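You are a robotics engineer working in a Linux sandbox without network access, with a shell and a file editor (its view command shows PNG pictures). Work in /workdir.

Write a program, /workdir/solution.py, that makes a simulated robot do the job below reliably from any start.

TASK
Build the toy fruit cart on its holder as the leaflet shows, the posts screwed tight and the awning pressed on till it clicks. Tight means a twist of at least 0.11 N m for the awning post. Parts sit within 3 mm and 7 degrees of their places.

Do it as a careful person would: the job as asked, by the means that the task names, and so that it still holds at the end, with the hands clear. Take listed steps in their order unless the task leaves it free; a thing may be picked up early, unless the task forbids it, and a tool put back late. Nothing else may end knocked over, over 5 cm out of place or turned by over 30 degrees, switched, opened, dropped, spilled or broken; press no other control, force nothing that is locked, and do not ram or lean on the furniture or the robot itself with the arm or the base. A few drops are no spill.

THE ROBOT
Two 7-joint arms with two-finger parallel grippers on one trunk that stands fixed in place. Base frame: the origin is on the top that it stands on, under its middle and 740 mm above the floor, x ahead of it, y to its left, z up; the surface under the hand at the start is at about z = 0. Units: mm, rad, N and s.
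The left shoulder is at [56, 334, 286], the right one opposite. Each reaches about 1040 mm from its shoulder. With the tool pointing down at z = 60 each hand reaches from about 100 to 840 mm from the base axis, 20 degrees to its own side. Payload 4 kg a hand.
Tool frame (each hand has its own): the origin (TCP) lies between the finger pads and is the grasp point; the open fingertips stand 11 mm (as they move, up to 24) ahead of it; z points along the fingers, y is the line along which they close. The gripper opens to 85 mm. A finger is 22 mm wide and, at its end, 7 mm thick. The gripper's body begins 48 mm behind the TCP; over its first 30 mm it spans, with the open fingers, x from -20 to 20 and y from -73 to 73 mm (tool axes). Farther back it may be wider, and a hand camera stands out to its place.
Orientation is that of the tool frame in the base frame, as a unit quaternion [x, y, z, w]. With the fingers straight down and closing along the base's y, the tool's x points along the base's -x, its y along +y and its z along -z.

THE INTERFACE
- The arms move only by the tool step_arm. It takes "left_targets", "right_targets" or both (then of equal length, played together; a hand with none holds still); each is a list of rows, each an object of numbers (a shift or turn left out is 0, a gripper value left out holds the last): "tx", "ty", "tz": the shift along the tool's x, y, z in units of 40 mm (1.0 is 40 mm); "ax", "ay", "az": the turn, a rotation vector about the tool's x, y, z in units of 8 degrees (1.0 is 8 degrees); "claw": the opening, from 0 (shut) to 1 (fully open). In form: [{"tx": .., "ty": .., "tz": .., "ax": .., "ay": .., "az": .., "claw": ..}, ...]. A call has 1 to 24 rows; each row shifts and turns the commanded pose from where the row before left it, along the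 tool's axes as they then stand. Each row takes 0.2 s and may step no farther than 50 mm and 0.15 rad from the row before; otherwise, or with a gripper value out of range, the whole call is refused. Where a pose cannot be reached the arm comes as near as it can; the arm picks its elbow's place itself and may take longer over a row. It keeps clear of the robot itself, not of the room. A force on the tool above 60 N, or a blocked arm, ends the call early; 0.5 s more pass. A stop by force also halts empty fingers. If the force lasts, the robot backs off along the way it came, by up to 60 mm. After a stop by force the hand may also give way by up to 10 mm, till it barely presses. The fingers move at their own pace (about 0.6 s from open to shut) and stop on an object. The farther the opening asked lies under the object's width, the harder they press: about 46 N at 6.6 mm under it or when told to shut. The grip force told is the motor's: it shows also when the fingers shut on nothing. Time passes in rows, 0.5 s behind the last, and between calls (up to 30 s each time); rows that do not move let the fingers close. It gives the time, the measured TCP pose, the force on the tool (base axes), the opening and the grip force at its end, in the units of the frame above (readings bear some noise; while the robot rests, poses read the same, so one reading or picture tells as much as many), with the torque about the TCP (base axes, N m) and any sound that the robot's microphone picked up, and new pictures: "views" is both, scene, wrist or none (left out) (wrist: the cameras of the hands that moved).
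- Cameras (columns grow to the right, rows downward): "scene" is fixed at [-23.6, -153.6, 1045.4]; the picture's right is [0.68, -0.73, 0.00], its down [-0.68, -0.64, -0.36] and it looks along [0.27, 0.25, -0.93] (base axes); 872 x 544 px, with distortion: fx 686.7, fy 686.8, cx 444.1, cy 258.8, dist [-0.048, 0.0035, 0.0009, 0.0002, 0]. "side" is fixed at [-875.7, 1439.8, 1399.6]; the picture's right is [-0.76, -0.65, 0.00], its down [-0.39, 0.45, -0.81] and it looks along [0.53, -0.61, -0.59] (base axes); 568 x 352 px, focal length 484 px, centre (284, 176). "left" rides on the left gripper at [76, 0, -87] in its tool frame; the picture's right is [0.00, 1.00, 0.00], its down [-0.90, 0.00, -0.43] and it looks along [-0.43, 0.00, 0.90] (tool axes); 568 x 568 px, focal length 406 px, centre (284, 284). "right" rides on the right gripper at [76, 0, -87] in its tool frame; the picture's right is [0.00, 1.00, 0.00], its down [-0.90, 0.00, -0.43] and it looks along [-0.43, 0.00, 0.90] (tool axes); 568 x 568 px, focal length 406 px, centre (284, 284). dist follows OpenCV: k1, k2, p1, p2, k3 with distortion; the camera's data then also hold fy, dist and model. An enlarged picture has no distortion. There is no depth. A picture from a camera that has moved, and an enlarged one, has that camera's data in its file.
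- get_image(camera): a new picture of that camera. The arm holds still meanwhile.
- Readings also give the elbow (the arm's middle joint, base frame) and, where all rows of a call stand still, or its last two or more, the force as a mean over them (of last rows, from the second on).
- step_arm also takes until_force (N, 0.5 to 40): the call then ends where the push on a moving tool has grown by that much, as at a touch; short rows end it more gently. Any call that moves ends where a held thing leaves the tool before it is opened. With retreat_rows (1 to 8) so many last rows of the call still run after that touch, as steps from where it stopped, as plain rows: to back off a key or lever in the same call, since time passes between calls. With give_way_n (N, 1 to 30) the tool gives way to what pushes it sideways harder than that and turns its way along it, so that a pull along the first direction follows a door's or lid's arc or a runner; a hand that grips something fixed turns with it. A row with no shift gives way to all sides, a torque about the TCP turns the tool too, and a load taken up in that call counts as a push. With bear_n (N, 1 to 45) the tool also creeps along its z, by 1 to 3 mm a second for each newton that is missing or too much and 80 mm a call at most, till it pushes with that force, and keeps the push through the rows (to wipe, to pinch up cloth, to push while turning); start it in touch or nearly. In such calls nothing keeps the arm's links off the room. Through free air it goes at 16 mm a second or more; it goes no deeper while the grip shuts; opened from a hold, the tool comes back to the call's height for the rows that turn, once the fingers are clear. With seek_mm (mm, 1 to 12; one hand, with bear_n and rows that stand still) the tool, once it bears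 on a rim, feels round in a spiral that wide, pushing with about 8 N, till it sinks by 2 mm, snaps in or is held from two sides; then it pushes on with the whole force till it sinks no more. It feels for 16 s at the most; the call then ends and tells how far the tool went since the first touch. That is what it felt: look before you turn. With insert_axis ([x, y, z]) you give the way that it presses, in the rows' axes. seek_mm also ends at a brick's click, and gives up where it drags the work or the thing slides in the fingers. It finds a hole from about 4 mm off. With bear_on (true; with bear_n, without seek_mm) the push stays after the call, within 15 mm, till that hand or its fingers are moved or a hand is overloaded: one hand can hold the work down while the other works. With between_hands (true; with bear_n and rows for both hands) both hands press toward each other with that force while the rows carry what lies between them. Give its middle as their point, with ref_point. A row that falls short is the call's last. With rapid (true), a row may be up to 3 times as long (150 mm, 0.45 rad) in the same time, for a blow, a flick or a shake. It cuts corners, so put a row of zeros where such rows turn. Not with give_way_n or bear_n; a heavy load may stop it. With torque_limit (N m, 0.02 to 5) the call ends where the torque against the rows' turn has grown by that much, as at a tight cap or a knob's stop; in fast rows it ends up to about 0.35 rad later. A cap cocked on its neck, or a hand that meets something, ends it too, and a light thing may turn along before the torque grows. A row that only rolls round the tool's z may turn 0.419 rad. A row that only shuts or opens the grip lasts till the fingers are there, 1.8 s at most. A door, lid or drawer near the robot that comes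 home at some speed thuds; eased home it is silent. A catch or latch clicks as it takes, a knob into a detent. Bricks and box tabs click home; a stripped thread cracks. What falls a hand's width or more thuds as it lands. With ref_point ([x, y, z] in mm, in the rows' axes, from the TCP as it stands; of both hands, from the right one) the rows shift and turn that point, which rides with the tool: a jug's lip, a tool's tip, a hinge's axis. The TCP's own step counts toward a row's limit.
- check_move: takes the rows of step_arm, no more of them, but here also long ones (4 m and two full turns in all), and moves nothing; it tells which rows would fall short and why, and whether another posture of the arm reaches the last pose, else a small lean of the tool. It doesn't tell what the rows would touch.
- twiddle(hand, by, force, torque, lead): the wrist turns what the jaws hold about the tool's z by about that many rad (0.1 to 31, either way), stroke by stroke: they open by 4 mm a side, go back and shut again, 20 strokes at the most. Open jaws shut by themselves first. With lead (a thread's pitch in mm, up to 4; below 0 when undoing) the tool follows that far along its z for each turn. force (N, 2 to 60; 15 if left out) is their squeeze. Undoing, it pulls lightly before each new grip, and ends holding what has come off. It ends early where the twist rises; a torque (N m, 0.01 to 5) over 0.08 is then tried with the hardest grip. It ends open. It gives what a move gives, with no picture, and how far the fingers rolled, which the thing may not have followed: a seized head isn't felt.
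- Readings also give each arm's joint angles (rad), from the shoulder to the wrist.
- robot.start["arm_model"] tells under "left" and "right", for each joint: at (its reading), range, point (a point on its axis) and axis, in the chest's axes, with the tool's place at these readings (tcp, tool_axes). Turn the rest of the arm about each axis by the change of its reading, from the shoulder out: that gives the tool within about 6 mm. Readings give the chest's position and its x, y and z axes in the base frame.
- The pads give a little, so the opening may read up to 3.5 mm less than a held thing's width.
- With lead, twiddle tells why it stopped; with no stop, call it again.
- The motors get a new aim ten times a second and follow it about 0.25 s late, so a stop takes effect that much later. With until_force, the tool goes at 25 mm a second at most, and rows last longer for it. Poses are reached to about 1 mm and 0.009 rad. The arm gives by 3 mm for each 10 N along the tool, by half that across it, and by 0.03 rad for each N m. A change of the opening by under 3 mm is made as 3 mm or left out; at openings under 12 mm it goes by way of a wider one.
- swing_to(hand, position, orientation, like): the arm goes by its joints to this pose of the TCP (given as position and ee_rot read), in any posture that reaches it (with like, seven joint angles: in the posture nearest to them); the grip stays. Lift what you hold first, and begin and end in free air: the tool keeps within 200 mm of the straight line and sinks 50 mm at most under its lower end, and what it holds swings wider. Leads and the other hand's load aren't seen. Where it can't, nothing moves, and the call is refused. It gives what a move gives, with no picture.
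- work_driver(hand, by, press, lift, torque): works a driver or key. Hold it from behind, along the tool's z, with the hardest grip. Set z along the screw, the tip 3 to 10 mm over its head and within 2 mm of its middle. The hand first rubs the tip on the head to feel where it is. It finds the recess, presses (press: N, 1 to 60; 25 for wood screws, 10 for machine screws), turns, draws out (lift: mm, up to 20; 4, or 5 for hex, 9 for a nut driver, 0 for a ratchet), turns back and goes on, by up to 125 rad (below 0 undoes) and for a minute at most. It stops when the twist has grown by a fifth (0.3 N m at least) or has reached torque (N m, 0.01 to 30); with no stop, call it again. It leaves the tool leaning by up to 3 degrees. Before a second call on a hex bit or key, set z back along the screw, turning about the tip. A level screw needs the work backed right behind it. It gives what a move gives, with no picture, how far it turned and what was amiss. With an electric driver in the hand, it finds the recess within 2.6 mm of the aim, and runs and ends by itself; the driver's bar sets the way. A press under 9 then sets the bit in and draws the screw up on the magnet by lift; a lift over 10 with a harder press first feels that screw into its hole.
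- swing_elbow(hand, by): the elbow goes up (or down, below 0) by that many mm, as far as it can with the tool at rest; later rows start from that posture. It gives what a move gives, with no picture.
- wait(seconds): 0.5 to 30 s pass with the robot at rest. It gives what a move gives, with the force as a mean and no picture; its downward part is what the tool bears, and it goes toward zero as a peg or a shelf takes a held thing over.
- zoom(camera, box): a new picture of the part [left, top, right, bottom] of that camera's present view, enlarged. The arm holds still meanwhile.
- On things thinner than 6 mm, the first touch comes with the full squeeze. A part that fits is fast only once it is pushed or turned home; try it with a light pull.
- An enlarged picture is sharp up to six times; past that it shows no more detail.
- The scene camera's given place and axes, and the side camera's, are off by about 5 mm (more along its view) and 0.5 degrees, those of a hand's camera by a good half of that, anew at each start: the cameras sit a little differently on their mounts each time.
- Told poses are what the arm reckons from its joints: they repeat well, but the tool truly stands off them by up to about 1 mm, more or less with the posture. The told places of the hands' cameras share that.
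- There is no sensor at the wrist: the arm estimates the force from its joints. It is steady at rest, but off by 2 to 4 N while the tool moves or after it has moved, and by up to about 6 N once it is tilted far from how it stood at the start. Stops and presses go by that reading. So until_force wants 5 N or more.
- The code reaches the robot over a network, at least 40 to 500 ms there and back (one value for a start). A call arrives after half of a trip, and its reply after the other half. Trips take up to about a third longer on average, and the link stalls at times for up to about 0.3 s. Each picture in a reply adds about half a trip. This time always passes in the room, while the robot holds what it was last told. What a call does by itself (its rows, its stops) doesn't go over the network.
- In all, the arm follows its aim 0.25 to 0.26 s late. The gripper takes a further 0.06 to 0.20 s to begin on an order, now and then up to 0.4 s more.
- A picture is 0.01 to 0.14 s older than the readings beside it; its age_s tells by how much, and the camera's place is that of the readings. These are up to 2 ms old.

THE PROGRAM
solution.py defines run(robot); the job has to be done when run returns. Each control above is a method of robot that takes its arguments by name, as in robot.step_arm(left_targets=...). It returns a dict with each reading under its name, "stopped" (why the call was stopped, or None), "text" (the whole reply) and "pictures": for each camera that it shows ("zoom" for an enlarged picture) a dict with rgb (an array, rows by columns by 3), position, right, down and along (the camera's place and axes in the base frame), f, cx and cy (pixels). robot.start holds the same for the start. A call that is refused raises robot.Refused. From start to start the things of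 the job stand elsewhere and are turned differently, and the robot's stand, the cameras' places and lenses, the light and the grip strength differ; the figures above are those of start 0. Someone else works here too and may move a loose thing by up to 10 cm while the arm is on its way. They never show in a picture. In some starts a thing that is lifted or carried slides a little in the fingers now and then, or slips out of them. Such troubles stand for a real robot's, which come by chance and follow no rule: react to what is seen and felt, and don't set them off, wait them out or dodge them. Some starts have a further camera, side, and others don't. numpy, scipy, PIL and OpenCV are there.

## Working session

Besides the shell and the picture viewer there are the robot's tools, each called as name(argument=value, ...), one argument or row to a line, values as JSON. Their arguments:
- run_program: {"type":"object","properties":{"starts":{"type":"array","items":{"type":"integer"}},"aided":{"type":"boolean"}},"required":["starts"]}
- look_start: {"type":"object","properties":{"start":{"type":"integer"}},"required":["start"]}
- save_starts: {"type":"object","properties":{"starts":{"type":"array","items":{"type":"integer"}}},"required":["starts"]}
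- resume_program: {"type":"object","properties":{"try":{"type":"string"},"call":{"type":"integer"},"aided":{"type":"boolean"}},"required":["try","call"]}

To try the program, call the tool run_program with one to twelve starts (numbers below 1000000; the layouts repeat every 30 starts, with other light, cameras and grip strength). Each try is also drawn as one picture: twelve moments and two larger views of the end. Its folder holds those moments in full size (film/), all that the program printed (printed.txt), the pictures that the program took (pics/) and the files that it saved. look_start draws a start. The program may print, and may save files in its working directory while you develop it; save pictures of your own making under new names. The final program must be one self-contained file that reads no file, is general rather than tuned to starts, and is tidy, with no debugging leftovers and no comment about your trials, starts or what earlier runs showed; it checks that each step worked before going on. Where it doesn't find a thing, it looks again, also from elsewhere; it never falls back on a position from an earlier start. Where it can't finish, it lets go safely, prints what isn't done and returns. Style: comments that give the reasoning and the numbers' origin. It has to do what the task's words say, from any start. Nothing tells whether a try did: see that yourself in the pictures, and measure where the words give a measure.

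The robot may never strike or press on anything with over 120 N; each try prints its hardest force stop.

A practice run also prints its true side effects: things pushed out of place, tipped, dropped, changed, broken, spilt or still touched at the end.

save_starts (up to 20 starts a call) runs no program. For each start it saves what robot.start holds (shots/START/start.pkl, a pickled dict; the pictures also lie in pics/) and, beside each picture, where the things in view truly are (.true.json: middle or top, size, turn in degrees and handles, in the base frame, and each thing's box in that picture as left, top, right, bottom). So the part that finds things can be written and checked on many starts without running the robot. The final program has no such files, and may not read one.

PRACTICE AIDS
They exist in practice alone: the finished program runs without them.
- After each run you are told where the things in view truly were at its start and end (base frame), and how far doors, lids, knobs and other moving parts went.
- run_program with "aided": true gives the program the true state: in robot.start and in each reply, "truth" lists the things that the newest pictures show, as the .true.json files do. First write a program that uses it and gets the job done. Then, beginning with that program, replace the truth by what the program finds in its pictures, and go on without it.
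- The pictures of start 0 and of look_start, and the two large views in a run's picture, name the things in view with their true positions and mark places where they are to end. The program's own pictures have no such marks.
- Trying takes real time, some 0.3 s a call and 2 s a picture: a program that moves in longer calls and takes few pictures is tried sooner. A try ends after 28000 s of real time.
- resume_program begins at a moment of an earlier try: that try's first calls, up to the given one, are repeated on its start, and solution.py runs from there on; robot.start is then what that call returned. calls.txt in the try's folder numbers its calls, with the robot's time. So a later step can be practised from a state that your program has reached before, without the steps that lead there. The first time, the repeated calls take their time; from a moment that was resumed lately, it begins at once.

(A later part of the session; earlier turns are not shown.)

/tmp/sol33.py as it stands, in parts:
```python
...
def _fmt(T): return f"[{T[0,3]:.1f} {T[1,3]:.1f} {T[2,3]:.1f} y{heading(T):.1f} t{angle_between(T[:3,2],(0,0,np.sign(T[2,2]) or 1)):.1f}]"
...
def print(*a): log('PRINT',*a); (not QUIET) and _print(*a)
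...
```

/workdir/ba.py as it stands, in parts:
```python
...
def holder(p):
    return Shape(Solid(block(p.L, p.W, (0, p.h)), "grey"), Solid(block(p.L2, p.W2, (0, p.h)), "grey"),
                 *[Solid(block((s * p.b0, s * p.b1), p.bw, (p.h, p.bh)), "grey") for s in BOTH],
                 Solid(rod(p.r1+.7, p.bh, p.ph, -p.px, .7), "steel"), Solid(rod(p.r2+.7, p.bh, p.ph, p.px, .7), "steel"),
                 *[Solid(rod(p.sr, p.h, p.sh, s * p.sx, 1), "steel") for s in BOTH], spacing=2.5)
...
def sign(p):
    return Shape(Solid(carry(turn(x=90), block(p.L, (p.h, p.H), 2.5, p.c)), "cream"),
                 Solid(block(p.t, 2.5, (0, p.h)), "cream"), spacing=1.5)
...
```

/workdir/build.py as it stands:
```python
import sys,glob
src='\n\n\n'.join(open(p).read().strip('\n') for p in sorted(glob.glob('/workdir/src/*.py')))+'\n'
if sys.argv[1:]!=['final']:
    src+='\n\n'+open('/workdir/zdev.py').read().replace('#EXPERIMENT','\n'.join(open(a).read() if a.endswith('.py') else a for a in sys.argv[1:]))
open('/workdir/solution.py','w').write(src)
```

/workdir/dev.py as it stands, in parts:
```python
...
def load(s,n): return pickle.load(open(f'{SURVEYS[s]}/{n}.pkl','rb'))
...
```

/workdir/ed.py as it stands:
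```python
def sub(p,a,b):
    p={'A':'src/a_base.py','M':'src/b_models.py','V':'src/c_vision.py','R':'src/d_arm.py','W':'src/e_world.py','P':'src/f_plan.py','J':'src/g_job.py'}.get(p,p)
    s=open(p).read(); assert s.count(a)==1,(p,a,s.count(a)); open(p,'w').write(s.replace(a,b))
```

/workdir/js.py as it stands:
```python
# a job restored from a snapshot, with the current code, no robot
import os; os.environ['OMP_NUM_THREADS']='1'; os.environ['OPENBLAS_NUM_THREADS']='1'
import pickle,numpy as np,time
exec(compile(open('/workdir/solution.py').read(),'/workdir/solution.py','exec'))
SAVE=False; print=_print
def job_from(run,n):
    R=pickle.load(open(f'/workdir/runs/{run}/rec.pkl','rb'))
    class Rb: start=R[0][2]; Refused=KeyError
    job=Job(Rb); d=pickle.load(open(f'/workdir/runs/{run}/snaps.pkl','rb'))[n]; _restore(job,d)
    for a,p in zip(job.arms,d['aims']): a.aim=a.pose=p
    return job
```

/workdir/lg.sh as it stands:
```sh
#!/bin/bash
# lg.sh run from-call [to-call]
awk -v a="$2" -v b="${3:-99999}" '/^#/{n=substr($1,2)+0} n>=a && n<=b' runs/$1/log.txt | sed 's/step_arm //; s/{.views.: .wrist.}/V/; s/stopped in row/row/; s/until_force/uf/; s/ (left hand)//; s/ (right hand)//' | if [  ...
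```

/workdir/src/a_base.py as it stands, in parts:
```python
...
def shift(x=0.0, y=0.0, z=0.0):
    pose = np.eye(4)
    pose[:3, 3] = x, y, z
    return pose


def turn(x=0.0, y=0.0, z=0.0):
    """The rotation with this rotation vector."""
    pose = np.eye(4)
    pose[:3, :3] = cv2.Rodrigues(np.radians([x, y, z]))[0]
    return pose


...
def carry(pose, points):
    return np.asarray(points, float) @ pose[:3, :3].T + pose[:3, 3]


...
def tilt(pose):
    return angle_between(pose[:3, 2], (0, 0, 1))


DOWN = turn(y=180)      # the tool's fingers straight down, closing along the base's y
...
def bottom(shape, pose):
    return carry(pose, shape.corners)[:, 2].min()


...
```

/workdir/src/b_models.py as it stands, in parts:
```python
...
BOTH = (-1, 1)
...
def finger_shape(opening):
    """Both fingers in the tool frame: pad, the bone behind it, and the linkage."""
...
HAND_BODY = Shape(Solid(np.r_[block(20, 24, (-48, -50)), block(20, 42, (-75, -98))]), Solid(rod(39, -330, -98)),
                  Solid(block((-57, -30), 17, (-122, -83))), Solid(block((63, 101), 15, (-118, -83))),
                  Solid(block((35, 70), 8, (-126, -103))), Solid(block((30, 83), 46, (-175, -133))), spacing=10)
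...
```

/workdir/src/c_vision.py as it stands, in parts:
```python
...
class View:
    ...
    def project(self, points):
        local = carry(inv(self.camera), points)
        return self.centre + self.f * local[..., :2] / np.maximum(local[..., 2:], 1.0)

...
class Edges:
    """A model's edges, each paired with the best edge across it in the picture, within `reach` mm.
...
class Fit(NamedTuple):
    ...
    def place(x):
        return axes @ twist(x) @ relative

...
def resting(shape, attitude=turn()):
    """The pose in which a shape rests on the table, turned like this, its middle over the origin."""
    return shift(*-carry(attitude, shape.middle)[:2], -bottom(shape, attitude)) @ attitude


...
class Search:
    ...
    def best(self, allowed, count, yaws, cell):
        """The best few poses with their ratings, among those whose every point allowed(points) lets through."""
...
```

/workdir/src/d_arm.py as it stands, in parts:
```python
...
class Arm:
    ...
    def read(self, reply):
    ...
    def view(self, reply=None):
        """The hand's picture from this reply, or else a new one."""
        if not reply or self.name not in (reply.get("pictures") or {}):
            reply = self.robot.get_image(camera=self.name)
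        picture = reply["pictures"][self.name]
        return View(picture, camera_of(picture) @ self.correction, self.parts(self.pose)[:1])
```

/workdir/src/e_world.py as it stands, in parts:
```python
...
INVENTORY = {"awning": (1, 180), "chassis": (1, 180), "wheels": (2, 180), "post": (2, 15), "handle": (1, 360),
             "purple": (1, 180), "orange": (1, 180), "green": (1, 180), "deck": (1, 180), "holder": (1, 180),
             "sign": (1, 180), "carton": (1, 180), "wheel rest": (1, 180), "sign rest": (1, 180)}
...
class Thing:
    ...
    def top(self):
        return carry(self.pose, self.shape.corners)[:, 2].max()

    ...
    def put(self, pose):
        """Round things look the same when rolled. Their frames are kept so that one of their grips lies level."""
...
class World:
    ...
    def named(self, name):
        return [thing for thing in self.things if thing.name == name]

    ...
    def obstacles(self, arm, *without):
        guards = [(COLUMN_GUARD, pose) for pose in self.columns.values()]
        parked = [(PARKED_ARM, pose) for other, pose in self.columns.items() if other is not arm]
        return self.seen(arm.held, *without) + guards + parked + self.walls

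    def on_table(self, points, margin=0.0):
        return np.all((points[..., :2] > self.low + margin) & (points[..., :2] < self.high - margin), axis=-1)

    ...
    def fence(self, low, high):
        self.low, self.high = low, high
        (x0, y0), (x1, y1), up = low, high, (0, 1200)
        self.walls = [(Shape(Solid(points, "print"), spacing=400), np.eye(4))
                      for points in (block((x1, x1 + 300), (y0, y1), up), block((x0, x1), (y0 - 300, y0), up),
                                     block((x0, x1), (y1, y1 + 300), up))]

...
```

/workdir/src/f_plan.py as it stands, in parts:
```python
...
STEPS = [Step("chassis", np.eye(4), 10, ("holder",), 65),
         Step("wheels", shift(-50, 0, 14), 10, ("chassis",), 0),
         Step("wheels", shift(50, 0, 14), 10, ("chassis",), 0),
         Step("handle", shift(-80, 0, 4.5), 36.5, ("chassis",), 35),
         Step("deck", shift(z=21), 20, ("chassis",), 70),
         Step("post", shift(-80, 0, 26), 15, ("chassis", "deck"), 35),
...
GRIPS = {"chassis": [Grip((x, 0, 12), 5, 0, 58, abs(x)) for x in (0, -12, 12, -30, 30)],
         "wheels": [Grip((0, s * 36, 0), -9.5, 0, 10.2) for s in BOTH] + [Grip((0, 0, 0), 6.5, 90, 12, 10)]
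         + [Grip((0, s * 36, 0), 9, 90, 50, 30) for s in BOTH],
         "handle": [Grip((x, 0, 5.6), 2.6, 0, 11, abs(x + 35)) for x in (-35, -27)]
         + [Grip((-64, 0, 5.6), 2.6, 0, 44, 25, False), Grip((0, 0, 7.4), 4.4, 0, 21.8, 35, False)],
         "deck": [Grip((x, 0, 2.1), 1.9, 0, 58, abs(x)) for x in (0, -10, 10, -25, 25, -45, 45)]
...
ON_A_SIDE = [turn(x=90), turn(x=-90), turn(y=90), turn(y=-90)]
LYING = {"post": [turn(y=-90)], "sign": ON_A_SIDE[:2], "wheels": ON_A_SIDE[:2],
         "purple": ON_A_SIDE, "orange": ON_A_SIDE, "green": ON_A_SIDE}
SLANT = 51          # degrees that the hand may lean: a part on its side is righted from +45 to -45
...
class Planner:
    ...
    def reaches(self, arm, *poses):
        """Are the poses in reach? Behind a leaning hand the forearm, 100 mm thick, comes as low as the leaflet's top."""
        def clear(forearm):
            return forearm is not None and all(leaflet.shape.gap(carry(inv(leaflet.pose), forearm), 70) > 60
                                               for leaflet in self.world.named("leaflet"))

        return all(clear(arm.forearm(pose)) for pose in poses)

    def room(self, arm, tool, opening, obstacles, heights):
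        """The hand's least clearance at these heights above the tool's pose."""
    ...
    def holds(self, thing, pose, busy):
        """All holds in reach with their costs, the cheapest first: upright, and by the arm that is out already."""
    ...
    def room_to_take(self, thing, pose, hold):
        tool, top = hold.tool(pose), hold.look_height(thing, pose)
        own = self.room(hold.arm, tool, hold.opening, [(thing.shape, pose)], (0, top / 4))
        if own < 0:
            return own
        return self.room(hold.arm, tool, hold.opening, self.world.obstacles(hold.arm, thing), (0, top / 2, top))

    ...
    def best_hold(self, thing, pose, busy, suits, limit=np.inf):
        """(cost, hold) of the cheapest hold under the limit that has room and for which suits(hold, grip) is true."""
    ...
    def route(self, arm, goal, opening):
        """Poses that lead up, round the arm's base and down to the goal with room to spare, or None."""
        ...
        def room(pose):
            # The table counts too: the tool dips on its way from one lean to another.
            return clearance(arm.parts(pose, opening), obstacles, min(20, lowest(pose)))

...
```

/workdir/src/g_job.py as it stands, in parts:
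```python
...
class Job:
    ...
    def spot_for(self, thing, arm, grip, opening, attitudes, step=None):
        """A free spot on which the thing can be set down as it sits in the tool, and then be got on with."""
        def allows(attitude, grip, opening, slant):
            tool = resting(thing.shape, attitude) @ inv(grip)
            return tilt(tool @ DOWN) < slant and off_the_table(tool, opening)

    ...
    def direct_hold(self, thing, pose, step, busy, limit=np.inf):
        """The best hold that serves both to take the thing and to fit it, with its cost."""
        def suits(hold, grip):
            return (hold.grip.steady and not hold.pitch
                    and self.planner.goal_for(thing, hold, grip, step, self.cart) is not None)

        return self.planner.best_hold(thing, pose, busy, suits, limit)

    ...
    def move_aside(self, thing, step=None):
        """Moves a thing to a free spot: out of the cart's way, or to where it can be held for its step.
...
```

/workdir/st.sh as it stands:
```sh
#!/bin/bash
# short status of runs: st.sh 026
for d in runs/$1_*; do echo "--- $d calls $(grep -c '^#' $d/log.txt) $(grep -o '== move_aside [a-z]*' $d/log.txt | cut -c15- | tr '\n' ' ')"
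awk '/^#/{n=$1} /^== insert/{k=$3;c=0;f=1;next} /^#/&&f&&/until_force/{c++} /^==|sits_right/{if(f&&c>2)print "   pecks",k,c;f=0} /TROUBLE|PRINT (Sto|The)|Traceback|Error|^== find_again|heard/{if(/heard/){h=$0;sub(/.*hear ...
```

```bash
cd /workdir && python3 - <<'E'
from ed import sub
sub('A','import math\nfrom functools','''"""Builds the toy fruit cart on its holder.

The leaflet's order is: chassis, two wheel sets, handle, deck, two posts, three punnets, awning, sign.

Every thing of the job has a model made of convex solids. A thing is found by its paints and then measured
by fitting the model's edges to a hand camera's picture. One arm works at a time while the other is parked.
Each part is looked at before it is grasped, measured in the fingers in the same picture as the cart (so that
the errors of arm and camera cancel), lowered by touch, and measured once more after it is let go. What was
moved or dropped is searched for, set upright if need be, and taken anew.
"""

import math
from functools import'''[:-len(' import')])
sub('V','''        slopes = [((self.view.project(carry(place(0.1 * step), self.points)) - self.expected) * self.normal).sum(1) / 0.1
                  for step in np.eye(6)]
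''','''        moved = [self.view.project(carry(place(0.1 * step), self.points)) for step in np.eye(6)]
        slopes = [((pixels - self.expected) * self.normal).sum(1) / 0.1 for pixels in moved]
''')
sub('V','''    for reach in (3, 2, 1):
        sets = [Edges(shape, place, view''','''    sigma = (3, 3, 5, 0.3, 0.3, 0.3) + (20, 20, 0.1, 0.03, 0.03, 10)       # of the mount, and of a thing on the table
    for reach in (3, 2, 1):
        sets = [Edges(shape, place, view''')
sub('V','tolerance, (3, 3, 5, 0.3, 0.3, 0.3, 20, 20, 0.1, 0.03, 0.03, 10), x)','tolerance, sigma, x)')
sub('V','''        corners = carry(rest, shape.corners)
        self.extremes = 0.75 * corners[(corners @ np.array([(1, 1, 0), (1, -1, 0), (-1, 1, 0), (-1, -1, 0)]).T).argmax(0)]
''','''        corners, diagonals = carry(rest, shape.corners), np.array(list(product(BOTH, BOTH, [0])))
        self.extremes = 0.75 * corners[(corners @ diagonals.T).argmax(0)]
''')
sub('V','''            self.maps.append(np.stack([cv2.GaussianBlur(np.float32(image), (0, 0), 0.7) for image in on + [-shown]], -1))
''','''            layers = [cv2.GaussianBlur(np.float32(image), (0, 0), 0.7) for image in on + [-shown]]
            self.maps.append(np.stack(layers, -1))
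''')
sub('V','''        for count, size in ((200, 1), (150, 0.8), (100, 0.65), (70, 0.5), (50, 0.4), (35, 0.3), (25, 0.2), (15, 0.15), (10, 0.1)):
''','''        for count, size in zip((200, 150, 100, 70, 50, 35, 25, 15, 10), (1, 0.8, 0.65, 0.5, 0.4, 0.3, 0.2, 0.15, 0.1)):
''')
sub('W','''            return self.on_table(points) & (near is None or norm(points[..., :2] - near[:2], axis=-1) < 150 + shape.radius)
''','''            close = near is None or norm(points[..., :2] - near[:2], axis=-1) < 150 + shape.radius
            return self.on_table(points) & close
''')
sub('W','''        for pose, ratings in search.best(allowed, count + 3, np.arange(0, INVENTORY[name][1], 15), max(5, shape.radius / 9)):
''','''        yaws = np.arange(0, INVENTORY[name][1], 15)
        for pose, ratings in search.best(allowed, count + 3, yaws, max(5, shape.radius / 9)):
''')
sub('W','''    def fence(self, low, high):
''','''    def fence(self, low, high):
        """Notes the table's corners, and takes walls to stand along its three far sides."""
''')
sub('P','''"""Are the poses in reach? Behind a leaning hand the forearm, 100 mm thick, comes as low as the leaflet's top."""''',
'''"""Are the poses in reach? Behind a leaning hand the forearm (100 mm thick) is as low as the leaflet's top."""''')
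sub('P','''                cost += 10 * sum((old.arm is arm) + (old.grip == grip) + (old[:3] == hold[:3]) for old in thing.failures)
''','''                for old in thing.failures:
                    cost += 10 * ((old.arm is arm) + (old.grip == grip) + (old[:3] == hold[:3]))
''')
sub('P','''            levels = sorted(np.r_[np.arange(usual, least, -30), np.arange(usual, 440, 15)], key=lambda z: abs(z - usual))
''','''            levels = np.r_[np.arange(usual, least, -30), np.arange(usual, 440, 15)]
''')
sub('P','for margin, z in product((15, 6), levels):','for margin, z in product((15, 6), sorted(levels, key=lambda z: abs(z - usual))):')
sub('J','''        arm = self.arm
        return self.planner.room(arm, pose, 85, self.world.obstacles(arm), (0,)) > 11 and self.planner.route(arm, pose, 85)
''','''        room = self.planner.room(self.arm, pose, 85, self.world.obstacles(self.arm), (0,))
        return room > 11 and self.planner.route(self.arm, pose, 85)
''')
sub('J',"# A flat part's outline also fits upside down, sunk in the table; and a pose that is all but hidden proves nothing.",
"# A flat part's outline also fits upside down, sunk in the table; and an all but hidden pose proves nothing.")
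sub('J','''        usable = (pose for pose in sides if self.planner.reaches(arm, pose) and self.planner.route(arm, pose, arm.opening))
''','''        usable = (pose for pose in sides
                  if self.planner.reaches(arm, pose) and self.planner.route(arm, pose, arm.opening))
''')
sub('J','''"""Checks the parts that only lie on the cart and are not yet shut in. What has shifted counts as loose again."""''',
'''"""Checks the parts that only lie on the cart and are not yet shut in. What has shifted counts as loose."""''')
E
head -16 src/a_base.py; awk 'length>120{print FILENAME":"FNR": "length}' src/*.py; python3 build.py 'PATIENCE=30;ROUNDS=150;DROP=(5,7,11)' && timeout 100 python3 -c "
from js import *
job=job_from('040_start210',sorted(pickle.load(open('runs/040_start210/snaps.pkl','rb')))[3])
import time;t=time.time()
th=job.world.named('handle')[0]; c,h=job.direct_hold(th,th.pose,STEPS[3],job.arm); print(c,h[1:],time.time()-t)
"
```

```text
"""Builds the toy fruit cart on its holder.

The leaflet's order is: chassis, two wheel sets, handle, deck, two posts, three punnets, awning, sign.

Every thing of the job has a model made of convex solids. A thing is found by its paints and then measured
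by fitting the model's edges to a hand camera's picture. One arm works at a time while the other is parked.
Each part is looked at before it is grasped, measured in the fingers in the same picture as the cart (so that
the errors of arm and camera cancel), lowered by touch, and measured once more after it is let go. What was
moved or dropped is searched for, set upright if need be, and taken anew.
"""

import math
from functools import cached_property, lru_cache
from itertools import cycle, islice, product
from typing import NamedTuple

8.000071928896942 (Grip(centre=(-35, 0, 5.6), depth=2.6, yaw=0, width=11, cost=0, steady=True, roll=0.0), 0, 0, 0, 25) 0.26765990257263184
```

run_program(
  starts=[244,246,249,252],
)

```text
start 244: the program ran to its end; ended at 925 s after 260 calls; force stops 0; side effects: none; picture: runs/046_start244/film.png
truly, at the start (base frame, mm): cart chassis middle [237.0, 315.0, 21.0], turned 109.0 degrees; wheel set middle [421.0, 339.0, 26.0], turned -86.0 degrees; wheel set middle [363.0, 141.0, 27.0], turned -15.0 degrees; pull handle middle [251.0, 166.0, 8.0], turned -160.0 degrees; cart deck middle [456.0, 25.0, 5.0], turned -87.0 degrees; purple fruit punnet middle [525.0, -414.0, 15.0], turned -91.0 degrees; orange fruit punnet middle [219.0, -236.0, 15.0], turned -9.0 degrees; green fruit punnet middle [270.0, -67.0, 15.0], turned -79.0 degrees; fruit sign middle [450.0, 177.0, 25.0], turned -87.0 degrees; awning post middle [453.0, -288.0, 55.0], turned -112.0 degrees; awning post middle [362.0, -335.0, 55.0], turned -101.0 degrees; striped awning middle [594.0, -220.0, 18.0], turned -22.0 degrees; leaflet middle [614.0, 170.0, 133.0], turned -91.0 degrees; sign rest middle [450.0, 177.0, 7.0], turned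 -87.0 degrees; wheel rest middle [424.0, 303.0, 15.0], turned -86.0 degrees; taped carton middle [650.0, 520.0, 55.0], turned -88.0 degrees
truly, at the end (base frame, mm): cart chassis middle [344.0, 30.0, 37.0], turned -90.0 degrees; wheel set middle [346.0, -20.0, 30.0], turned -91.0 degrees; wheel set middle [345.0, 80.0, 30.0], turned 89.0 degrees; pull handle middle [346.0, 143.0, 28.0], turned -93.0 degrees; cart deck middle [344.0, 30.0, 42.0], turned 90.0 degrees; purple fruit punnet middle [462.0, -27.0, 15.0], turned 40.0 degrees; orange fruit punnet middle [219.0, -236.0, 15.0], turned -9.0 degrees; green fruit punnet middle [270.0, -67.0, 15.0], turned -79.0 degrees; fruit sign middle [450.0, 177.0, 25.0], turned -87.0 degrees; awning post middle [344.0, -50.0, 97.0], turned 149.0 degrees; awning post middle [345.0, 110.0, 97.0], turned -9.0 degrees; striped awning middle [594.0, -220.0, 18.0], turned -22.0 degrees; sign rest middle [450.0, 177.0, 7.0], turned -87.0 degrees; leaflet middle [614.0, 170.0, 133.0], turned -91.0 degrees; wheel rest middle [424.0, 303.0, 15.0], turned -86.0 degrees
EXC RuntimeError('dev stop, thrice the same')

start 246: the program ran to its end; ended at 1249 s after 403 calls; force stops 0; side effects: none; picture: runs/046_start246/film.png
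truly, at the start (base frame, mm): cart chassis middle [306.0, 215.0, 21.0], turned -89.0 degrees; wheel set middle [435.0, 379.0, 25.0], turned 63.0 degrees; wheel set middle [76.0, 169.0, 25.0], turned -92.0 degrees; pull handle middle [95.0, -3.0, 8.0], turned 104.0 degrees; cart deck middle [437.0, -133.0, 5.0], turned -92.0 degrees; purple fruit punnet middle [178.0, -172.0, 15.0], turned 36.0 degrees; orange fruit punnet middle [216.0, -323.0, 15.0], turned 170.0 degrees; green fruit punnet middle [514.0, -245.0, 15.0], turned -97.0 degrees; fruit sign middle [450.0, 34.0, 25.0], turned -77.0 degrees; awning post middle [366.0, -264.0, 55.0], turned -65.0 degrees; awning post middle [358.0, -401.0, 55.0], turned -115.0 degrees; striped awning middle [590.0, -362.0, 18.0], turned -160.0 degrees; leaflet middle [612.0, 73.0, 133.0], turned -90.0 degrees; sign rest middle [450.0, 34.0, 7.0], turned -77.0 degrees; wheel rest middle [437.0, 238.0, 15.0], turned -66.0 degrees; taped carton middle [650.0, 420.0, 55.0], turned -88.0 degrees
truly, at the end (base frame, mm): cart chassis middle [345.0, -70.0, 37.0], turned -90.0 degrees; wheel set middle [345.0, -20.0, 30.0], turned -90.0 degrees; wheel set middle [344.0, -120.0, 30.0], turned 90.0 degrees; pull handle middle [345.0, 43.0, 28.0], turned -92.0 degrees; cart deck middle [344.0, -70.0, 42.0], turned -90.0 degrees; purple fruit punnet middle [344.0, -27.0, 57.0], turned 90.0 degrees; orange fruit punnet middle [345.0, -71.0, 57.0], turned 90.0 degrees; green fruit punnet middle [345.0, -115.0, 57.0], turned -90.0 degrees; fruit sign middle [344.0, -70.0, 170.0], turned 90.0 degrees; awning post middle [344.0, 10.0, 97.0], turned -9.0 degrees; awning post middle [345.0, -150.0, 97.0], turned 159.0 degrees;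 striped awning middle [345.0, -70.0, 145.0], turned 90.0 degrees

start 249: the program ran to its end; ended at 1422 s after 406 calls; force stops 0; side effects: none; picture: runs/046_start249/film.png
truly, at the start (base frame, mm): cart chassis middle [327.0, 304.0, 21.0], turned 98.0 degrees; wheel set middle [198.0, 121.0, 25.0], turned 33.0 degrees; wheel set middle [64.0, 124.0, 25.0], turned 104.0 degrees; pull handle middle [219.0, 297.0, 8.0], turned 171.0 degrees; cart deck middle [455.0, 19.0, 5.0], turned -94.0 degrees; purple fruit punnet middle [183.0, -334.0, 15.0], turned -116.0 degrees; orange fruit punnet middle [237.0, -32.0, 15.0], turned -33.0 degrees; green fruit punnet middle [131.0, -80.0, 15.0], turned 56.0 degrees; fruit sign middle [450.0, 169.0, 25.0], turned -76.0 degrees; awning post middle [378.0, -251.0, 55.0], turned -106.0 degrees; awning post middle [341.0, -302.0, 55.0], turned -51.0 degrees; striped awning middle [592.0, -212.0, 18.0], turned 111.0 degrees; wheel rest middle [425.0, 330.0, 15.0], turned -90.0 degrees; taped carton middle [650.0, 520.0, 55.0], turned -88.0 degrees; leaflet middle [619.0, 170.0, 133.0], turned -90.0 degrees; sign rest middle [450.0, 169.0, 7.0], turned -76.0 degrees
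truly, at the end (base frame, mm): cart chassis middle [345.0, 30.0, 37.0], turned -90.0 degrees; wheel set middle [346.0, 81.0, 30.0], turned -90.0 degrees; wheel set middle [345.0, -20.0, 30.0], turned 91.0 degrees; pull handle middle [344.0, 143.0, 28.0], turned -89.0 degrees; cart deck middle [345.0, 30.0, 42.0], turned -90.0 degrees; purple fruit punnet middle [344.0, 74.0, 57.0], turned -90.0 degrees; orange fruit punnet middle [345.0, 30.0, 57.0], turned -90.0 degrees; green fruit punnet middle [345.0, -14.0, 57.0], turned -90.0 degrees; fruit sign middle [345.0, 30.0, 170.0], turned 90.0 degrees; awning post middle [345.0, -50.0, 97.0], turned 37.0 degrees; awning post middle [345.0, 110.0, 97.0], turned -140.0 degrees; striped awning middle [345.0, 30.0, 145.0], turned -90.0 degrees

start 252: the program ran to its end; ended at 1250 s after 365 calls; force stops 0; side effects: none; picture: runs/046_start252/film.png
truly, at the start (base frame, mm): cart chassis middle [210.0, 18.0, 21.0], turned -83.0 degrees; wheel set middle [499.0, 487.0, 25.0], turned 87.0 degrees; wheel set middle [277.0, 362.0, 25.0], turned -136.0 degrees; pull handle middle [239.0, 211.0, 8.0], turned 83.0 degrees; cart deck middle [423.0, 3.0, 5.0], turned -87.0 degrees; purple fruit punnet middle [170.0, -134.0, 15.0], turned -40.0 degrees; orange fruit punnet middle [319.0, -231.0, 15.0], turned 58.0 degrees; green fruit punnet middle [407.0, -235.0, 15.0], turned 176.0 degrees; fruit sign middle [375.0, 215.0, 25.0], turned -100.0 degrees; awning post middle [449.0, -296.0, 55.0], turned -120.0 degrees; awning post middle [456.0, -237.0, 55.0], turned -86.0 degrees; striped awning middle [609.0, -260.0, 18.0], turned 112.0 degrees; leaflet middle [619.0, 170.0, 133.0],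 turned -90.0 degrees; sign rest middle [375.0, 215.0, 7.0], turned -100.0 degrees; wheel rest middle [425.0, 330.0, 15.0], turned -90.0 degrees
truly, at the end (base frame, mm): cart chassis middle [345.0, 30.0, 37.0], turned -90.0 degrees; wheel set middle [345.0, 80.0, 30.0], turned -90.0 degrees; wheel set middle [343.0, -20.0, 30.0], turned -89.0 degrees; pull handle middle [346.0, 143.0, 28.0], turned -92.0 degrees; cart deck middle [345.0, 30.0, 42.0], turned 90.0 degrees; purple fruit punnet middle [345.0, 75.0, 57.0], turned -90.0 degrees; orange fruit punnet middle [345.0, 31.0, 57.0], turned -90.0 degrees; green fruit punnet middle [345.0, -14.0, 57.0], turned -90.0 degrees; fruit sign middle [477.0, 295.0, 21.0], turned -100.0 degrees; awning post middle [345.0, 110.0, 97.0], turned 153.0 degrees; awning post middle [345.0, -50.0, 97.0], turned -162.0 degrees; striped awning middle [345.0, 30.0, 145.0], turned -90.0 degrees; sign rest middle [375.0, 215.0, 7.0], turned -100.0 degrees; wheel rest middle [425.0, 330.0, 15.0], turned -90.0 degrees; leaflet middle [619.0, 170.0, 133.0], turned -90.0 degrees
EXC RuntimeError('dev stop, thrice the same')
```

```bash
cd /workdir; ./st.sh 046 22; grep -c "leant" runs/046_*/log.txt
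```

```text
--- runs/046_start244 calls 260 wheels post post purple purple purple 
   #100 == find_again handle[214.4 153.8 0.0 y-160.1 t0.0]
   #148 !! TROUBLE the post slipped out of the fingers
   #148 == find_again post[470.8 -154.7 69.7 y-44.5 t0.7]
   #248 heard: thud 
   #248 !! TROUBLE the purple slipped out of the fingers
   #248 == find_again purple[478.2 -30.2 114.1 y-133.2 t0.3]
   #252 !! TROUBLE there is no way to take the purple
   #252 == find_again purple[460.8 -28.0 29.3 y40.1 t0.8]
   #256 !! TROUBLE there is no way to take the purple
   #256 == find_again purple[460.8 -27.8 28.8 y40.1 t1.1]
   #260 !! TROUBLE there is no way to take the purple
   #260 Traceback (most recent call last):
   #260 Traceback (most recent call last):
   #260     if _TR[-3:]==[str(e)]*3 and 'slipped' not in str(e): raise RuntimeError('dev stop, thrice the same')
   #260 RuntimeError: dev stop, thrice the same
--- runs/046_start246 calls 403 handle deck purple sign sign 
   #166 !! TROUBLE the post slipped out of the fingers
   #166 == find_again post[388.0 -48.3 84.7 y-3.7 t0.1]
   #240 !! TROUBLE the purple slipped out of the fingers
   #240 == find_again purple[249.0 -93.0 70.0 y168.1 t0.4]
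   pecks purple 3
   pecks orange 3
   #336 heard: snap 30
   #346 heard: thud 
   #346 !! TROUBLE the sign slipped out of the fingers
   #346 == find_again sign[432.5 7.3 174.6 y99.7 t0.4]
   #401 PRINT The cart is built.
--- runs/046_start249 calls 406 post purple sign sign sign sign sign sign sign sign sign 
   #124 !! TROUBLE the post slipped out of the fingers
   #124 == find_again post[378.9 110.8 70.0 y-89.9 t0.3]
   #221 heard: thud cpu2 
   #221 !! TROUBLE the purple slipped out of the fingers
   #221 == find_again purple[250.0 -263.7 159.0 y-13.0 t1.8]
   #296 heard: snap 38
   #306 heard: thud 
   #306 !! TROUBLE the sign slipped out of the fingers
   #306 == find_again sign[449.9 170.3 175.2 y104.0 t0.1]
   #347 == find_again sign[270.3 180.4 -0.0 y-89.8 t0.4]
   #354 == find_again sign[267.9 180.6 4.4 y90.3 t86.6]
   #403 PRINT The cart is built.
--- runs/046_start252 calls 365 deck sign post purple purple sign sign sign 
   #154 !! TROUBLE the post slipped out of the fingers
   #154 == find_again post[445.7 -25.0 69.1 y122.8 t0.2]
   #236 heard: thud 
   #236 !! TROUBLE the purple slipped out of the fingers
   #236 == find_again purple[181.4 -123.7 115.0 y147.2 t0.2]
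   #343 heard: snap 38
   #353 heard: thud 
   #353 !! TROUBLE the sign slipped out of the fingers
   #353 == find_again sign[440.9 162.6 175.2 y-111.7 t0.9]
   #357 !! TROUBLE there is no way to take the sign
   #357 == find_again sign[476.6 296.6 41.2 y-99.5 t0.7]
   #361 !! TROUBLE there is no way to take the sign
   #361 == find_again sign[477.1 296.8 40.7 y-99.6 t0.1]
   #365 !! TROUBLE there is no way to take the sign
   #365 Traceback (most recent call last):
   #365 Traceback (most recent call last):
   #365     if _TR[-3:]==[str(e)]*3 and 'slipped' not in str(e): raise RuntimeError('dev stop, thrice the same')
   #365 RuntimeError: dev stop, thrice the same
runs/046_start244/log.txt:0
runs/046_start246/log.txt:0
runs/046_start249/log.txt:0
runs/046_start252/log.txt:0
```

View /workdir/runs/046_start244/film.png

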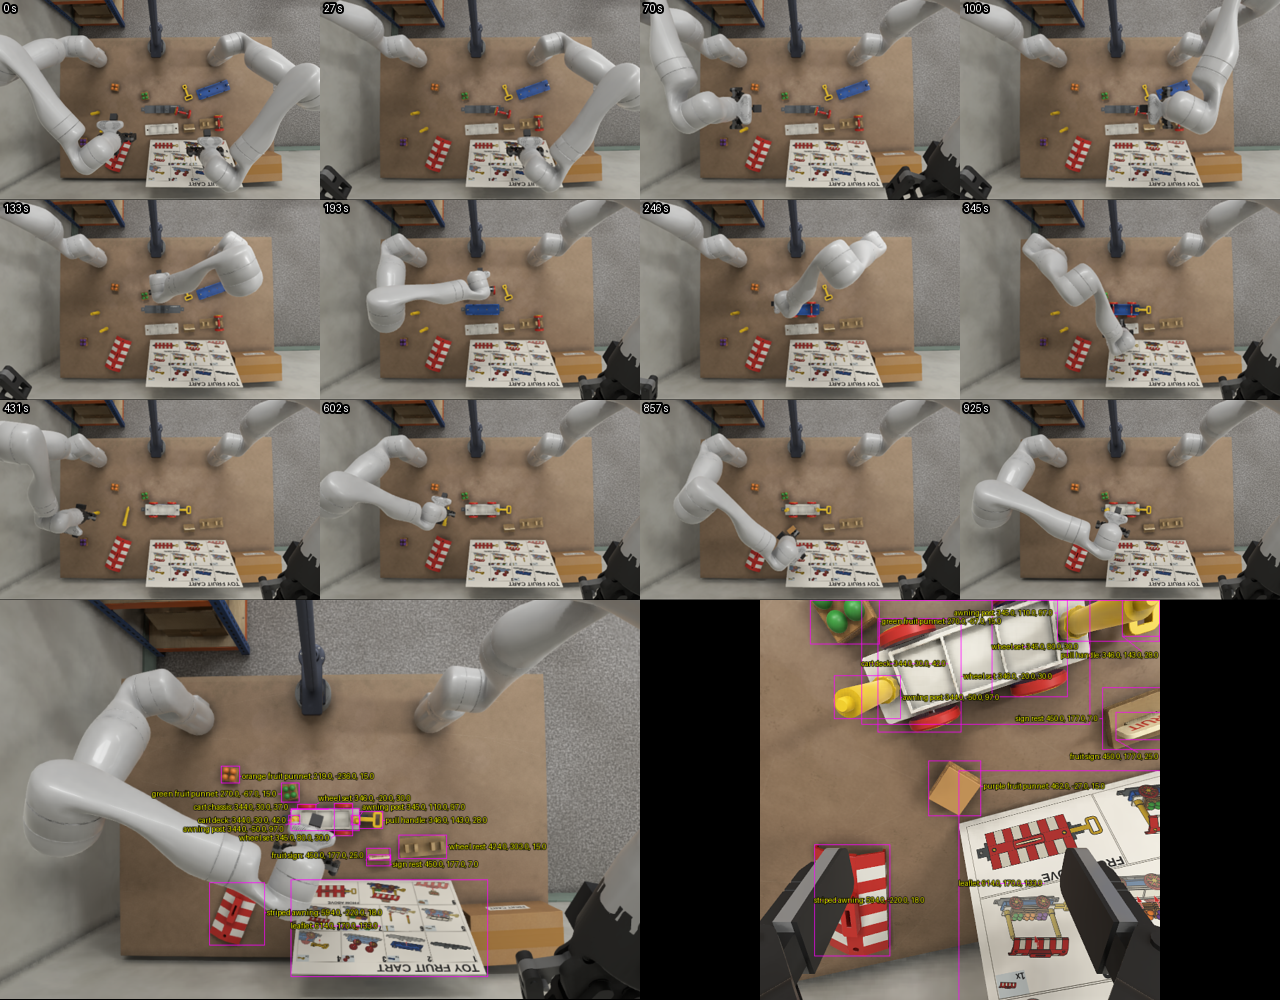

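```bash
cd /workdir && W=175 ./lg.sh 046_start249 306 400 | grep "^== [mtf]\|sight\|TROUBLE\|uf.: 6\|uf.: 9\|find_near" | cut -c1-175 | head -70
```

```text
!! TROUBLE the sign slipped out of the fingers
== find_again sign[449.9 170.3 175.2 y104.0 t0.1]
== find_near sign[449.9 170.3 175.2 y104.0 t0.1] 
== fit 11
== move_aside sign[428.9 250.3 2.1 y162.9 t86.0] sign
== take sign[428.9 250.3 2.1 y162.9 t86.0] right lean16 pitch-86 flip0 ((0, 0, 25), 7, 90, 57.6) o65.6
   sight sign [429.0 250.0 1.8 y162.9 t87.7] d[ 0.2  -0.35 -0.92  2.36  1.56  0.08] share 1.00 score 93.03 fit194
== fit 11
== move_aside sign[429.0 250.0 1.8 y162.9 t87.7] sign
== take sign[429.0 250.0 1.8 y162.9 t87.7] left lean-8 pitch0 flip0 ((0, 0, 20.5), 7, 0, 41.1) o49.1
   sight sign [429.5 250.5 2.9 y162.9 t88.1] d[ 0.47  0.48  0.97 -0.82 -3.77  0.07] share 0.93 score 81.09 fit195
== fit 11
== move_aside sign[429.5 250.5 2.9 y162.9 t88.1] sign
== take sign[429.5 250.5 2.9 y162.9 t88.1] left lean8 pitch-88 flip0 ((0, 0, 25), 7, 90, 57.6) o65.6
   sight sign [429.9 249.6 3.3 y162.7 t88.4] d[ 0.36 -0.93 -0.83  4.41  2.36 -0.08] share 0.95 score 92.96 fit196
== fit 11
== move_aside sign[429.9 249.6 3.3 y162.7 t88.4] sign
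== take sign[429.9 249.6 3.3 y162.7 t88.4] left lean16 pitch-92 flip0 ((0, 0, 0), 7, 90, 30) o44
   sight sign [429.8 249.3 3.6 y162.7 t87.6] d[-0.13 -0.27 -0.    1.    0.52 -0.06] share 0.87 score 69.93 fit197
#323 left n12 {'uf': 6} t=1158 [318.2 283.0 26.8 y-45.5 t15.2] w30.0 F[1.2 0.4 0.3] row 12: TOUCH 
   sight sign [315.8 284.2 3.6 y-134.4 t88.2] d[-0.52 -0.46 -1.19  1.91  1.02  0.65] share 1.00 score 55.41 fit200
== fit 11
== move_aside sign[315.8 284.2 3.6 y-134.4 t88.2] sign
== take sign[315.8 284.2 3.6 y-134.4 t88.2] right lean45 pitch-92 flip0 ((0, 0, 25), 7, 90, 57.6) o71.6
   sight sign [315.5 284.1 4.0 y-134.6 t87.8] d[-0.36 -0.19  0.26 -0.27  0.91 -0.16] share 0.99 score 88.88 fit201
#344 right n12 {'uf': 6} t=1213 [251.4 179.9 31.1 y-0.2 t47.0] w58.1 F[-4.4 -2.7  4.1]  
   sight sign [271.7 180.4 -1.8 y-91.5 t0.7] d[ 1.13  0.06 -1.83 -0.2  -0.66 -1.68] share 0.39 score 24.95 fit204
== find_again sign[270.3 180.4 -0.0 y-89.8 t0.4]
== find_near sign[270.3 180.4 -0.0 y-89.8 t0.4] 
== fit 11
== move_aside sign[267.9 180.6 4.4 y90.3 t86.6] sign
== take sign[267.9 180.6 4.4 y90.3 t86.6] right lean-16 pitch93 flip180 ((0, 0, 25), 7, 90, 57.6) o71.6
   sight sign [268.1 180.8 4.4 y90.9 t87.4] d[ 0.15  0.37  0.21 -0.21 -0.75  0.57] share 0.00 score 3.09 fit216
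== find_again sign[267.9 180.6 4.4 y90.3 t86.6]
== find_near sign[267.9 180.6 4.4 y90.3 t86.6] 
== fit 11
== move_aside sign[246.5 266.8 3.2 y-89.5 t88.4] sign
== take sign[246.5 266.8 3.2 y-89.5 t88.4] right lean0 pitch-88 flip0 ((0, 0, 25), 7, 90, 57.6) o71.6
   sight sign [247.0 266.7 3.6 y-89.8 t88.0] d[ 0.46 -0.23 -0.85  3.48  3.56 -0.44] share 0.98 score 89.62 fit228
#365 right n12 {'uf': 6} t=1331 [274.2 266.1 20.6 y-45.0 t2.5] w58.1 F[-2.5 -0.8  5.4]  
   sight sign [255.5 284.5 2.4 y-134.6 t89.2] d[-0.22 -0.42 -0.32 -0.87 -0.41  0.27] share 0.97 score 99.31 fit231
== fit 11
== move_aside sign[255.5 284.5 2.4 y-134.6 t89.2] sign
== take sign[255.5 284.5 2.4 y-134.6 t89.2] right lean45 pitch-89 flip0 ((0, 0, 25), 7, 90, 57.6) o71.6
   sight sign [256.6 283.8 4.2 y-134.8 t88.6] d[ 1.06 -0.7   0.95  1.74  1.34 -0.13] share 0.99 score 73.17 fit232
== fit 11
== move_aside sign[256.6 283.8 4.2 y-134.8 t88.6] sign
== take sign[256.6 283.8 4.2 y-134.8 t88.6] right lean45 pitch-91 flip0 ((0, 0, 25), 7, 90, 57.6) o71.6
   sight sign [256.6 284.0 4.4 y-134.8 t87.6] d[-0.05  0.23 -0.05  0.96  0.37 -0.09] share 0.99 score 87.18 fit233
#381 right n12 {'uf': 6} t=1368 [228.8 240.2 30.4 y179.9 t46.8] w58.1 F[2.  1.9 3.8]  
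   sight sign [208.1 240.5 -0.1 y90.2 t0.1] d[-2.15 -0.27 -0.1   0.1  -0.01  0.24] share 0.99 score 88.70 fit236
== fit 11
== take sign[208.1 240.5 -0.1 y90.2 t0.1] right lean0 pitch0 flip0 ((0, 0, 25), 7, 90, 57.6) o71.6
   sight sign [206.8 240.4 -0.2 y90.1 t0.6] d[-1.06 -0.17 -0.18  0.11  0.54 -0.16] share 0.98 score 70.40 fit237
#396 right n10 {'uf': 6} t=1397 [343.2 30.4 185.7 y180.0 t0.8] w58.1 F[-1.7  1.   4.9]  
```

```bash
cd /workdir && W=175 ./lg.sh 046_start246 346 400 | grep "^== [mtf]\|sight\|TROUBLE\|uf.: 6\|uf.: 9" | cut -c1-175 | head -30; cat q14.py
```

```text
!! TROUBLE the sign slipped out of the fingers
== find_again sign[432.5 7.3 174.6 y99.7 t0.4]
== find_near sign[432.5 7.3 174.6 y99.7 t0.4] 
== fit 11
== move_aside sign[419.5 -34.7 6.2 y172.0 t78.5] sign
== take sign[419.5 -34.7 6.2 y172.0 t78.5] right lean-24 pitch-166 flip180 ((10, 0, 20.5), 7, 0, 41.1) o55.1
   sight sign [421.7 -34.7 7.0 y171.9 t78.1] d[ 2.12  0.06  0.93  0.29 -1.09  0.  ] share 0.98 score 91.00 fit186
#361 right n12 {'uf': 6} t=1159 [241.7 -31.0 24.8 y-45.7 t37.6] w41.6 F[-2.8  1.1  1.3] row 12: TOUCH 
   sight sign [253.6 -15.3 3.1 y-45.4 t89.6] d[-0.51  0.23 -0.39  0.34  0.83 -0.53] share 0.98 score 103.57 fit189
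== fit 11
== move_aside sign[253.6 -15.3 3.1 y-45.4 t89.6] sign
== take sign[253.6 -15.3 3.1 y-45.4 t89.6] left lean-40 pitch90 flip0 ((0, 0, 25), 7, 90, 57.6) o71.6
   sight sign [256.2 -16.5 2.1 y-45.9 t89.2] d[ 2.49 -1.01 -0.89 -0.82 -0.21 -0.47] share 0.99 score 83.19 fit190
#381 left n12 {'uf': 6} t=1204 [249.7 -90.5 30.8 y179.8 t50.1] w58.0 F[-1.6  0.3  0. ] row 12: TOUCH 
   sight sign [270.0 -90.4 -0.2 y89.9 t1.0] d[-0.26  0.34 -0.22  0.15 -0.98 -0.26] share 0.98 score 78.01 fit193
== fit 11
== take sign[270.0 -90.4 -0.2 y89.9 t1.0] left lean24 pitch0 flip0 ((0, 0, 25), 7, 90, 57.6) o71.6
   sight sign [269.3 -90.7 0.1 y90.2 t0.4] d[-0.75 -0.23  0.11 -0.13 -0.35  0.27] share 0.92 score 60.24 fit194
#394 left n10 {'uf': 6} t=1228 [335.9 -70.0 189.3 y-179.5 t24.1] w58.0 F[-0.4 -1.9  1.1] row 10: TOUCH 
# can fallen parts be righted? planner only
exec(open('js.py').read())
import sys
run=sys.argv[1]
S=pickle.load(open(f'runs/{run}/snaps.pkl','rb'))
rng=np.random.default_rng(int(sys.argv[2]))
for name,num in (('wheels',1),('post',5),('green',9),('sign',11)):
    k=[k for k in S if S[k]['step']==num][-1]
    for ai,att in enumerate(LYING[name]):
      for rep in range(2):
        job=job_from(run,k); th=[t for t in job.world.named(name) if not t.on_cart][0]
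        while True:
            p=shift(rng.uniform(120,500),rng.uniform(-350,350))@turn(z=rng.uniform(0,360))@resting(th.shape,att)
            if clearance([(th.shape,p)],job.world.seen(th))>12: break
        th.put(p); trace=[]; t0=time.time()
        def take(thing,hold): trace.append(f'{hold.arm.name[0]} g{GRIPS[name].index(hold.grip)} l{hold.lean} f{hold.flip}'); job.arm=hold.arm; return True
        def set_down(place): th.laid_at.append(place[:3,3]*(1,1,0)); th.put(place); trace.append(_fmt(place))
        job.take=take; job.lift=lambda:None; job.set_down=set_down
        res='LOOP'
        for i in range(5):
            c,h=job.direct_hold(th,th.pose,STEPS[num],job.arm)
            if h: res=f'ok l{h.lean}'; break
            try: job.move_aside(th,STEPS[num])
            except Trouble as e: res='NO WAY'; break
        print(name,ai,_fmt(p),res,i,trace,round(time.time()-t0),flush=True)
```

```bash
cd /workdir && python3 - <<'E'
from ed import sub
sub('P','''         "purple": ON_A_SIDE, "orange": ON_A_SIDE, "green": ON_A_SIDE}
''','''         "purple": ON_A_SIDE, "orange": ON_A_SIDE, "green": ON_A_SIDE}
HEAD_DOWN = {name: [turn(x=180)] for name in ("sign", "purple", "orange", "green")}
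''')
sub('J','''            return self.planner.best_hold(thing, place, arm,
                                          lambda hold, grip: allows(turn(), grip, hold.opening, SLANT - 4), 100)[1]
''','''            better = [turn()] if tilt(place) < 135 else LYING[thing.name]
            return self.planner.best_hold(thing, place, arm, lambda hold, grip: any(
                allows(attitude, grip, hold.opening, SLANT - 4) for attitude in better), 100)[1]
''')
sub('J','''        What has fallen over is set upright. Where the hand has no room for that, it is first laid elsewhere."""''',
'''        What has fallen over is set upright, by a quarter turn at a time. Where the hand has no room
        to lean for that, it is first laid elsewhere just as it lies."""''')
sub('J','''        for wish in (([turn()], step), ([turn()], None), (LYING.get(thing.name, []), None)):
''','''        for wish in [([turn()], step), ([turn()],)] + [(ways.get(thing.name, []),) for ways in (LYING, HEAD_DOWN)]:
''')
sub('J','''            place = self.spot_for(thing, arm, arm.grip, arm.opening + 10, [turn()] + LYING.get(thing.name, []))
''','''            attitudes = [turn()] + LYING.get(thing.name, []) + HEAD_DOWN.get(thing.name, [])
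            place = self.spot_for(thing, arm, arm.grip, arm.opening + 10, attitudes)
''')
E
python3 build.py 'PATIENCE=30;ROUNDS=150' && cat > q19.py <<'E'
exec(open('js.py').read())
import sys
for run,name,num in (('046_start244','purple',7),('046_start252','sign',11)):
        S=pickle.load(open(f'runs/{run}/snaps.pkl','rb')); k=max(S)
        job=job_from(run,k); th=[t for t in job.world.named(name) if not t.on_cart][0]; th.laid_at=[]
        p=th.pose; trace=[]; t0=time.time()
        def take(thing,hold): trace.append(f'{hold.arm.name[0]} g{GRIPS[name].index(hold.grip)} l{hold.lean} f{hold.flip}'); job.arm=hold.arm; return True
        def set_down(place): th.laid_at.append(place[:3,3]*(1,1,0)); th.put(place); trace.append(_fmt(place)+f'{tilt(place):.0f} {time.time()-t0:.0f}s')
        job.take=take; job.lift=lambda:None; job.set_down=set_down
        res='LOOP'
        for i in range(5):
            c,h=job.direct_hold(th,th.pose,STEPS[num],job.arm)
            if h: res=f'ok l{h.lean}'; break
            try: job.move_aside(th,STEPS[num])
            except Trouble as e: res='NO WAY'; break
        print(k,name,_fmt(p),res,i,trace,round(time.time()-t0),flush=True)
E
timeout 500 python3 q19.py
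```

```text
260 purple [460.7 -28.0 29.1 y40.1 t0.9] ok l0 3 ['r g0 l0 f0', '[450.0 -30.0 30.0 y-0.1 t0.0]180 7s', 'r g1 l40 f180', '[450.0 -105.0 22.4 y179.9 t90.0]90 16s', 'r g1 l-40 f0', '[420.0 -150.0 0.0 y-135.1 t0.0]0 17s'] 17
```

```bash
cd /workdir && cat > q20.py <<'E'
exec(open('js.py').read())
import sys
run,name,num=('046_start252','sign',11)
S=pickle.load(open(f'runs/{run}/snaps.pkl','rb')); k=max(S)
job=job_from(run,k); th=[t for t in job.world.named(name) if not t.on_cart][0]; th.laid_at=[]
t0=time.time()
ok=[(round(c),h.arm.name[0],GRIPS[name].index(h.grip),h.flip,h.lean,round(h.pitch),round(r,1)) for c,h in job.planner.holds(th,th.pose,job.arm) if (r:=job.planner.room_to_take(th,th.pose,h))>1]
print(len(ok),ok[:30],time.time()-t0)
place=shift(250,-200)@resting(th.shape,turn(x=180))
for yaw in (0,45,90,135):
  p=shift(250,-200)@turn(z=yaw)@resting(th.shape,turn(x=180))
  out=[]
  for c,h in job.planner.holds(th,p,job.arm):
    g=inv(h.tool(p))@p
    for i,a in enumerate(LYING[name]):
        tool=resting(th.shape,a)@inv(g)
        if tilt(tool@DOWN)<SLANT-4: out.append((round(c),h.arm.name[0],GRIPS[name].index(h.grip),h.flip,h.lean,i,round(bottom(HAND_BODY,tool)),round(bottom(finger_shape(round(h.opening)),tool),1)))
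  print(yaw,out[:6])
E
timeout 300 python3 q20.py
```

```text
46 [(8, 'l', 0, 0, 0, 180, np.float64(3.0)), (16, 'l', 0, 0, 0, 180, np.float64(3.0)), (18, 'l', 0, 0, 8, 180, np.float64(10.4)), (26, 'l', 0, 0, 8, 180, np.float64(10.6)), (28, 'l', 1, 0, 0, 180, 12.0), (36, 'l', 1, 0, 0, 180, 12.0), (38, 'l', 1, 0, 8, 180, 12.0), (46, 'l', 1, 0, 8, 180, 12.0), (47, 'r', 0, 180, -24, 180, np.float64(10.3)), (47, 'r', 0, 0, 24, 180, np.float64(10.3)), (53, 'r', 0, 0, 32, 180, np.float64(10.5)), (53, 'r', 0, 180, -32, 180, np.float64(10.5)), (55, 'r', 0, 180, -24, 180, np.float64(10.6)), (55, 'r', 0, 0, 24, 180, np.float64(10.6)), (61, 'r', 0, 0, 40, 180, np.float64(7.7)), (61, 'r', 0, 180, -40, 180, np.float64(7.7)), (61, 'r', 0, 0, 32, 180, np.float64(9.6)), (61, 'r', 0, 180, -32, 180, np.float64(9.6)), (66, 'r', 0, 0, 45, 180, np.float64(5.9)), (66, 'r', 0, 180, -45, 180, np.float64(5.9)), (68, 'r', 1, 0, 24, 180, 12.0), (68, 'r', 1, 180, -24, 180, 12.0), (69, 'r', 0, 0, 40, 180, np.float64(5.8)), (69, 'r', 0, 180, -40, 180, np.float64(5.8)), (71, 'r', 0, 0, 49, 180, np.float64(4.2)), (73, 'r', 1, 0, 32, 180, 12.0), (73, 'r', 1, 180, -32, 180, 12.0), (74, 'r', 0, 0, 45, 180, np.float64(4.3)), (74, 'r', 0, 180, -45, 180, np.float64(4.3)), (76, 'r', 1, 0, 24, 180, 12.0)] 0.6759235858917236
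0 [(54, 'r', 0, 180, -45, 1, 35, np.float64(-2.7)), (59, 'r', 0, 180, -49, 1, 40, np.float64(-1.9)), (62, 'r', 0, 180, -45, 1, 35, np.float64(-3.9)), (67, 'r', 0, 180, -49, 1, 40, np.float64(-3.2)), (74, 'r', 1, 180, -45, 1, 37, np.float64(-4.2)), (79, 'r', 1, 180, -49, 1, 43, np.float64(-3.6))]
45 [(54, 'r', 0, 0, -45, 0, 35, np.float64(-2.7)), (54, 'r', 0, 180, -45, 1, 35, np.float64(-2.7)), (59, 'r', 0, 0, -49, 0, 40, np.float64(-1.9)), (59, 'r', 0, 180, -49, 1, 40, np.float64(-1.9)), (62, 'r', 0, 0, -45, 0, 35, np.float64(-3.9)), (62, 'r', 0, 180, -45, 1, 35, np.float64(-3.9))]
90 [(54, 'r', 0, 0, -45, 0, 35, np.float64(-2.7)), (59, 'r', 0, 0, -49, 0, 40, np.float64(-1.9)), (62, 'l', 0, 0, 45, 1, 4, np.float64(-2.7)), (62, 'l', 0, 180, -45, 1, 35, np.float64(-2.7)), (62, 'r', 0, 0, -45, 0, 35, np.float64(-3.9)), (67, 'l', 0, 0, 49, 1, 14, np.float64(-1.9))]
135 [(54, 'r', 0, 0, -45, 0, 35, np.float64(-2.7)), (59, 'r', 0, 0, -49, 0, 40, np.float64(-1.9)), (62, 'l', 0, 180, 45, 0, 4, np.float64(-2.7)), (62, 'l', 0, 0, -45, 0, 35, np.float64(-2.7)), (62, 'r', 0, 0, -45, 0, 35, np.float64(-3.9)), (67, 'l', 0, 180, 49, 0, 14, np.float64(-1.9))]
```

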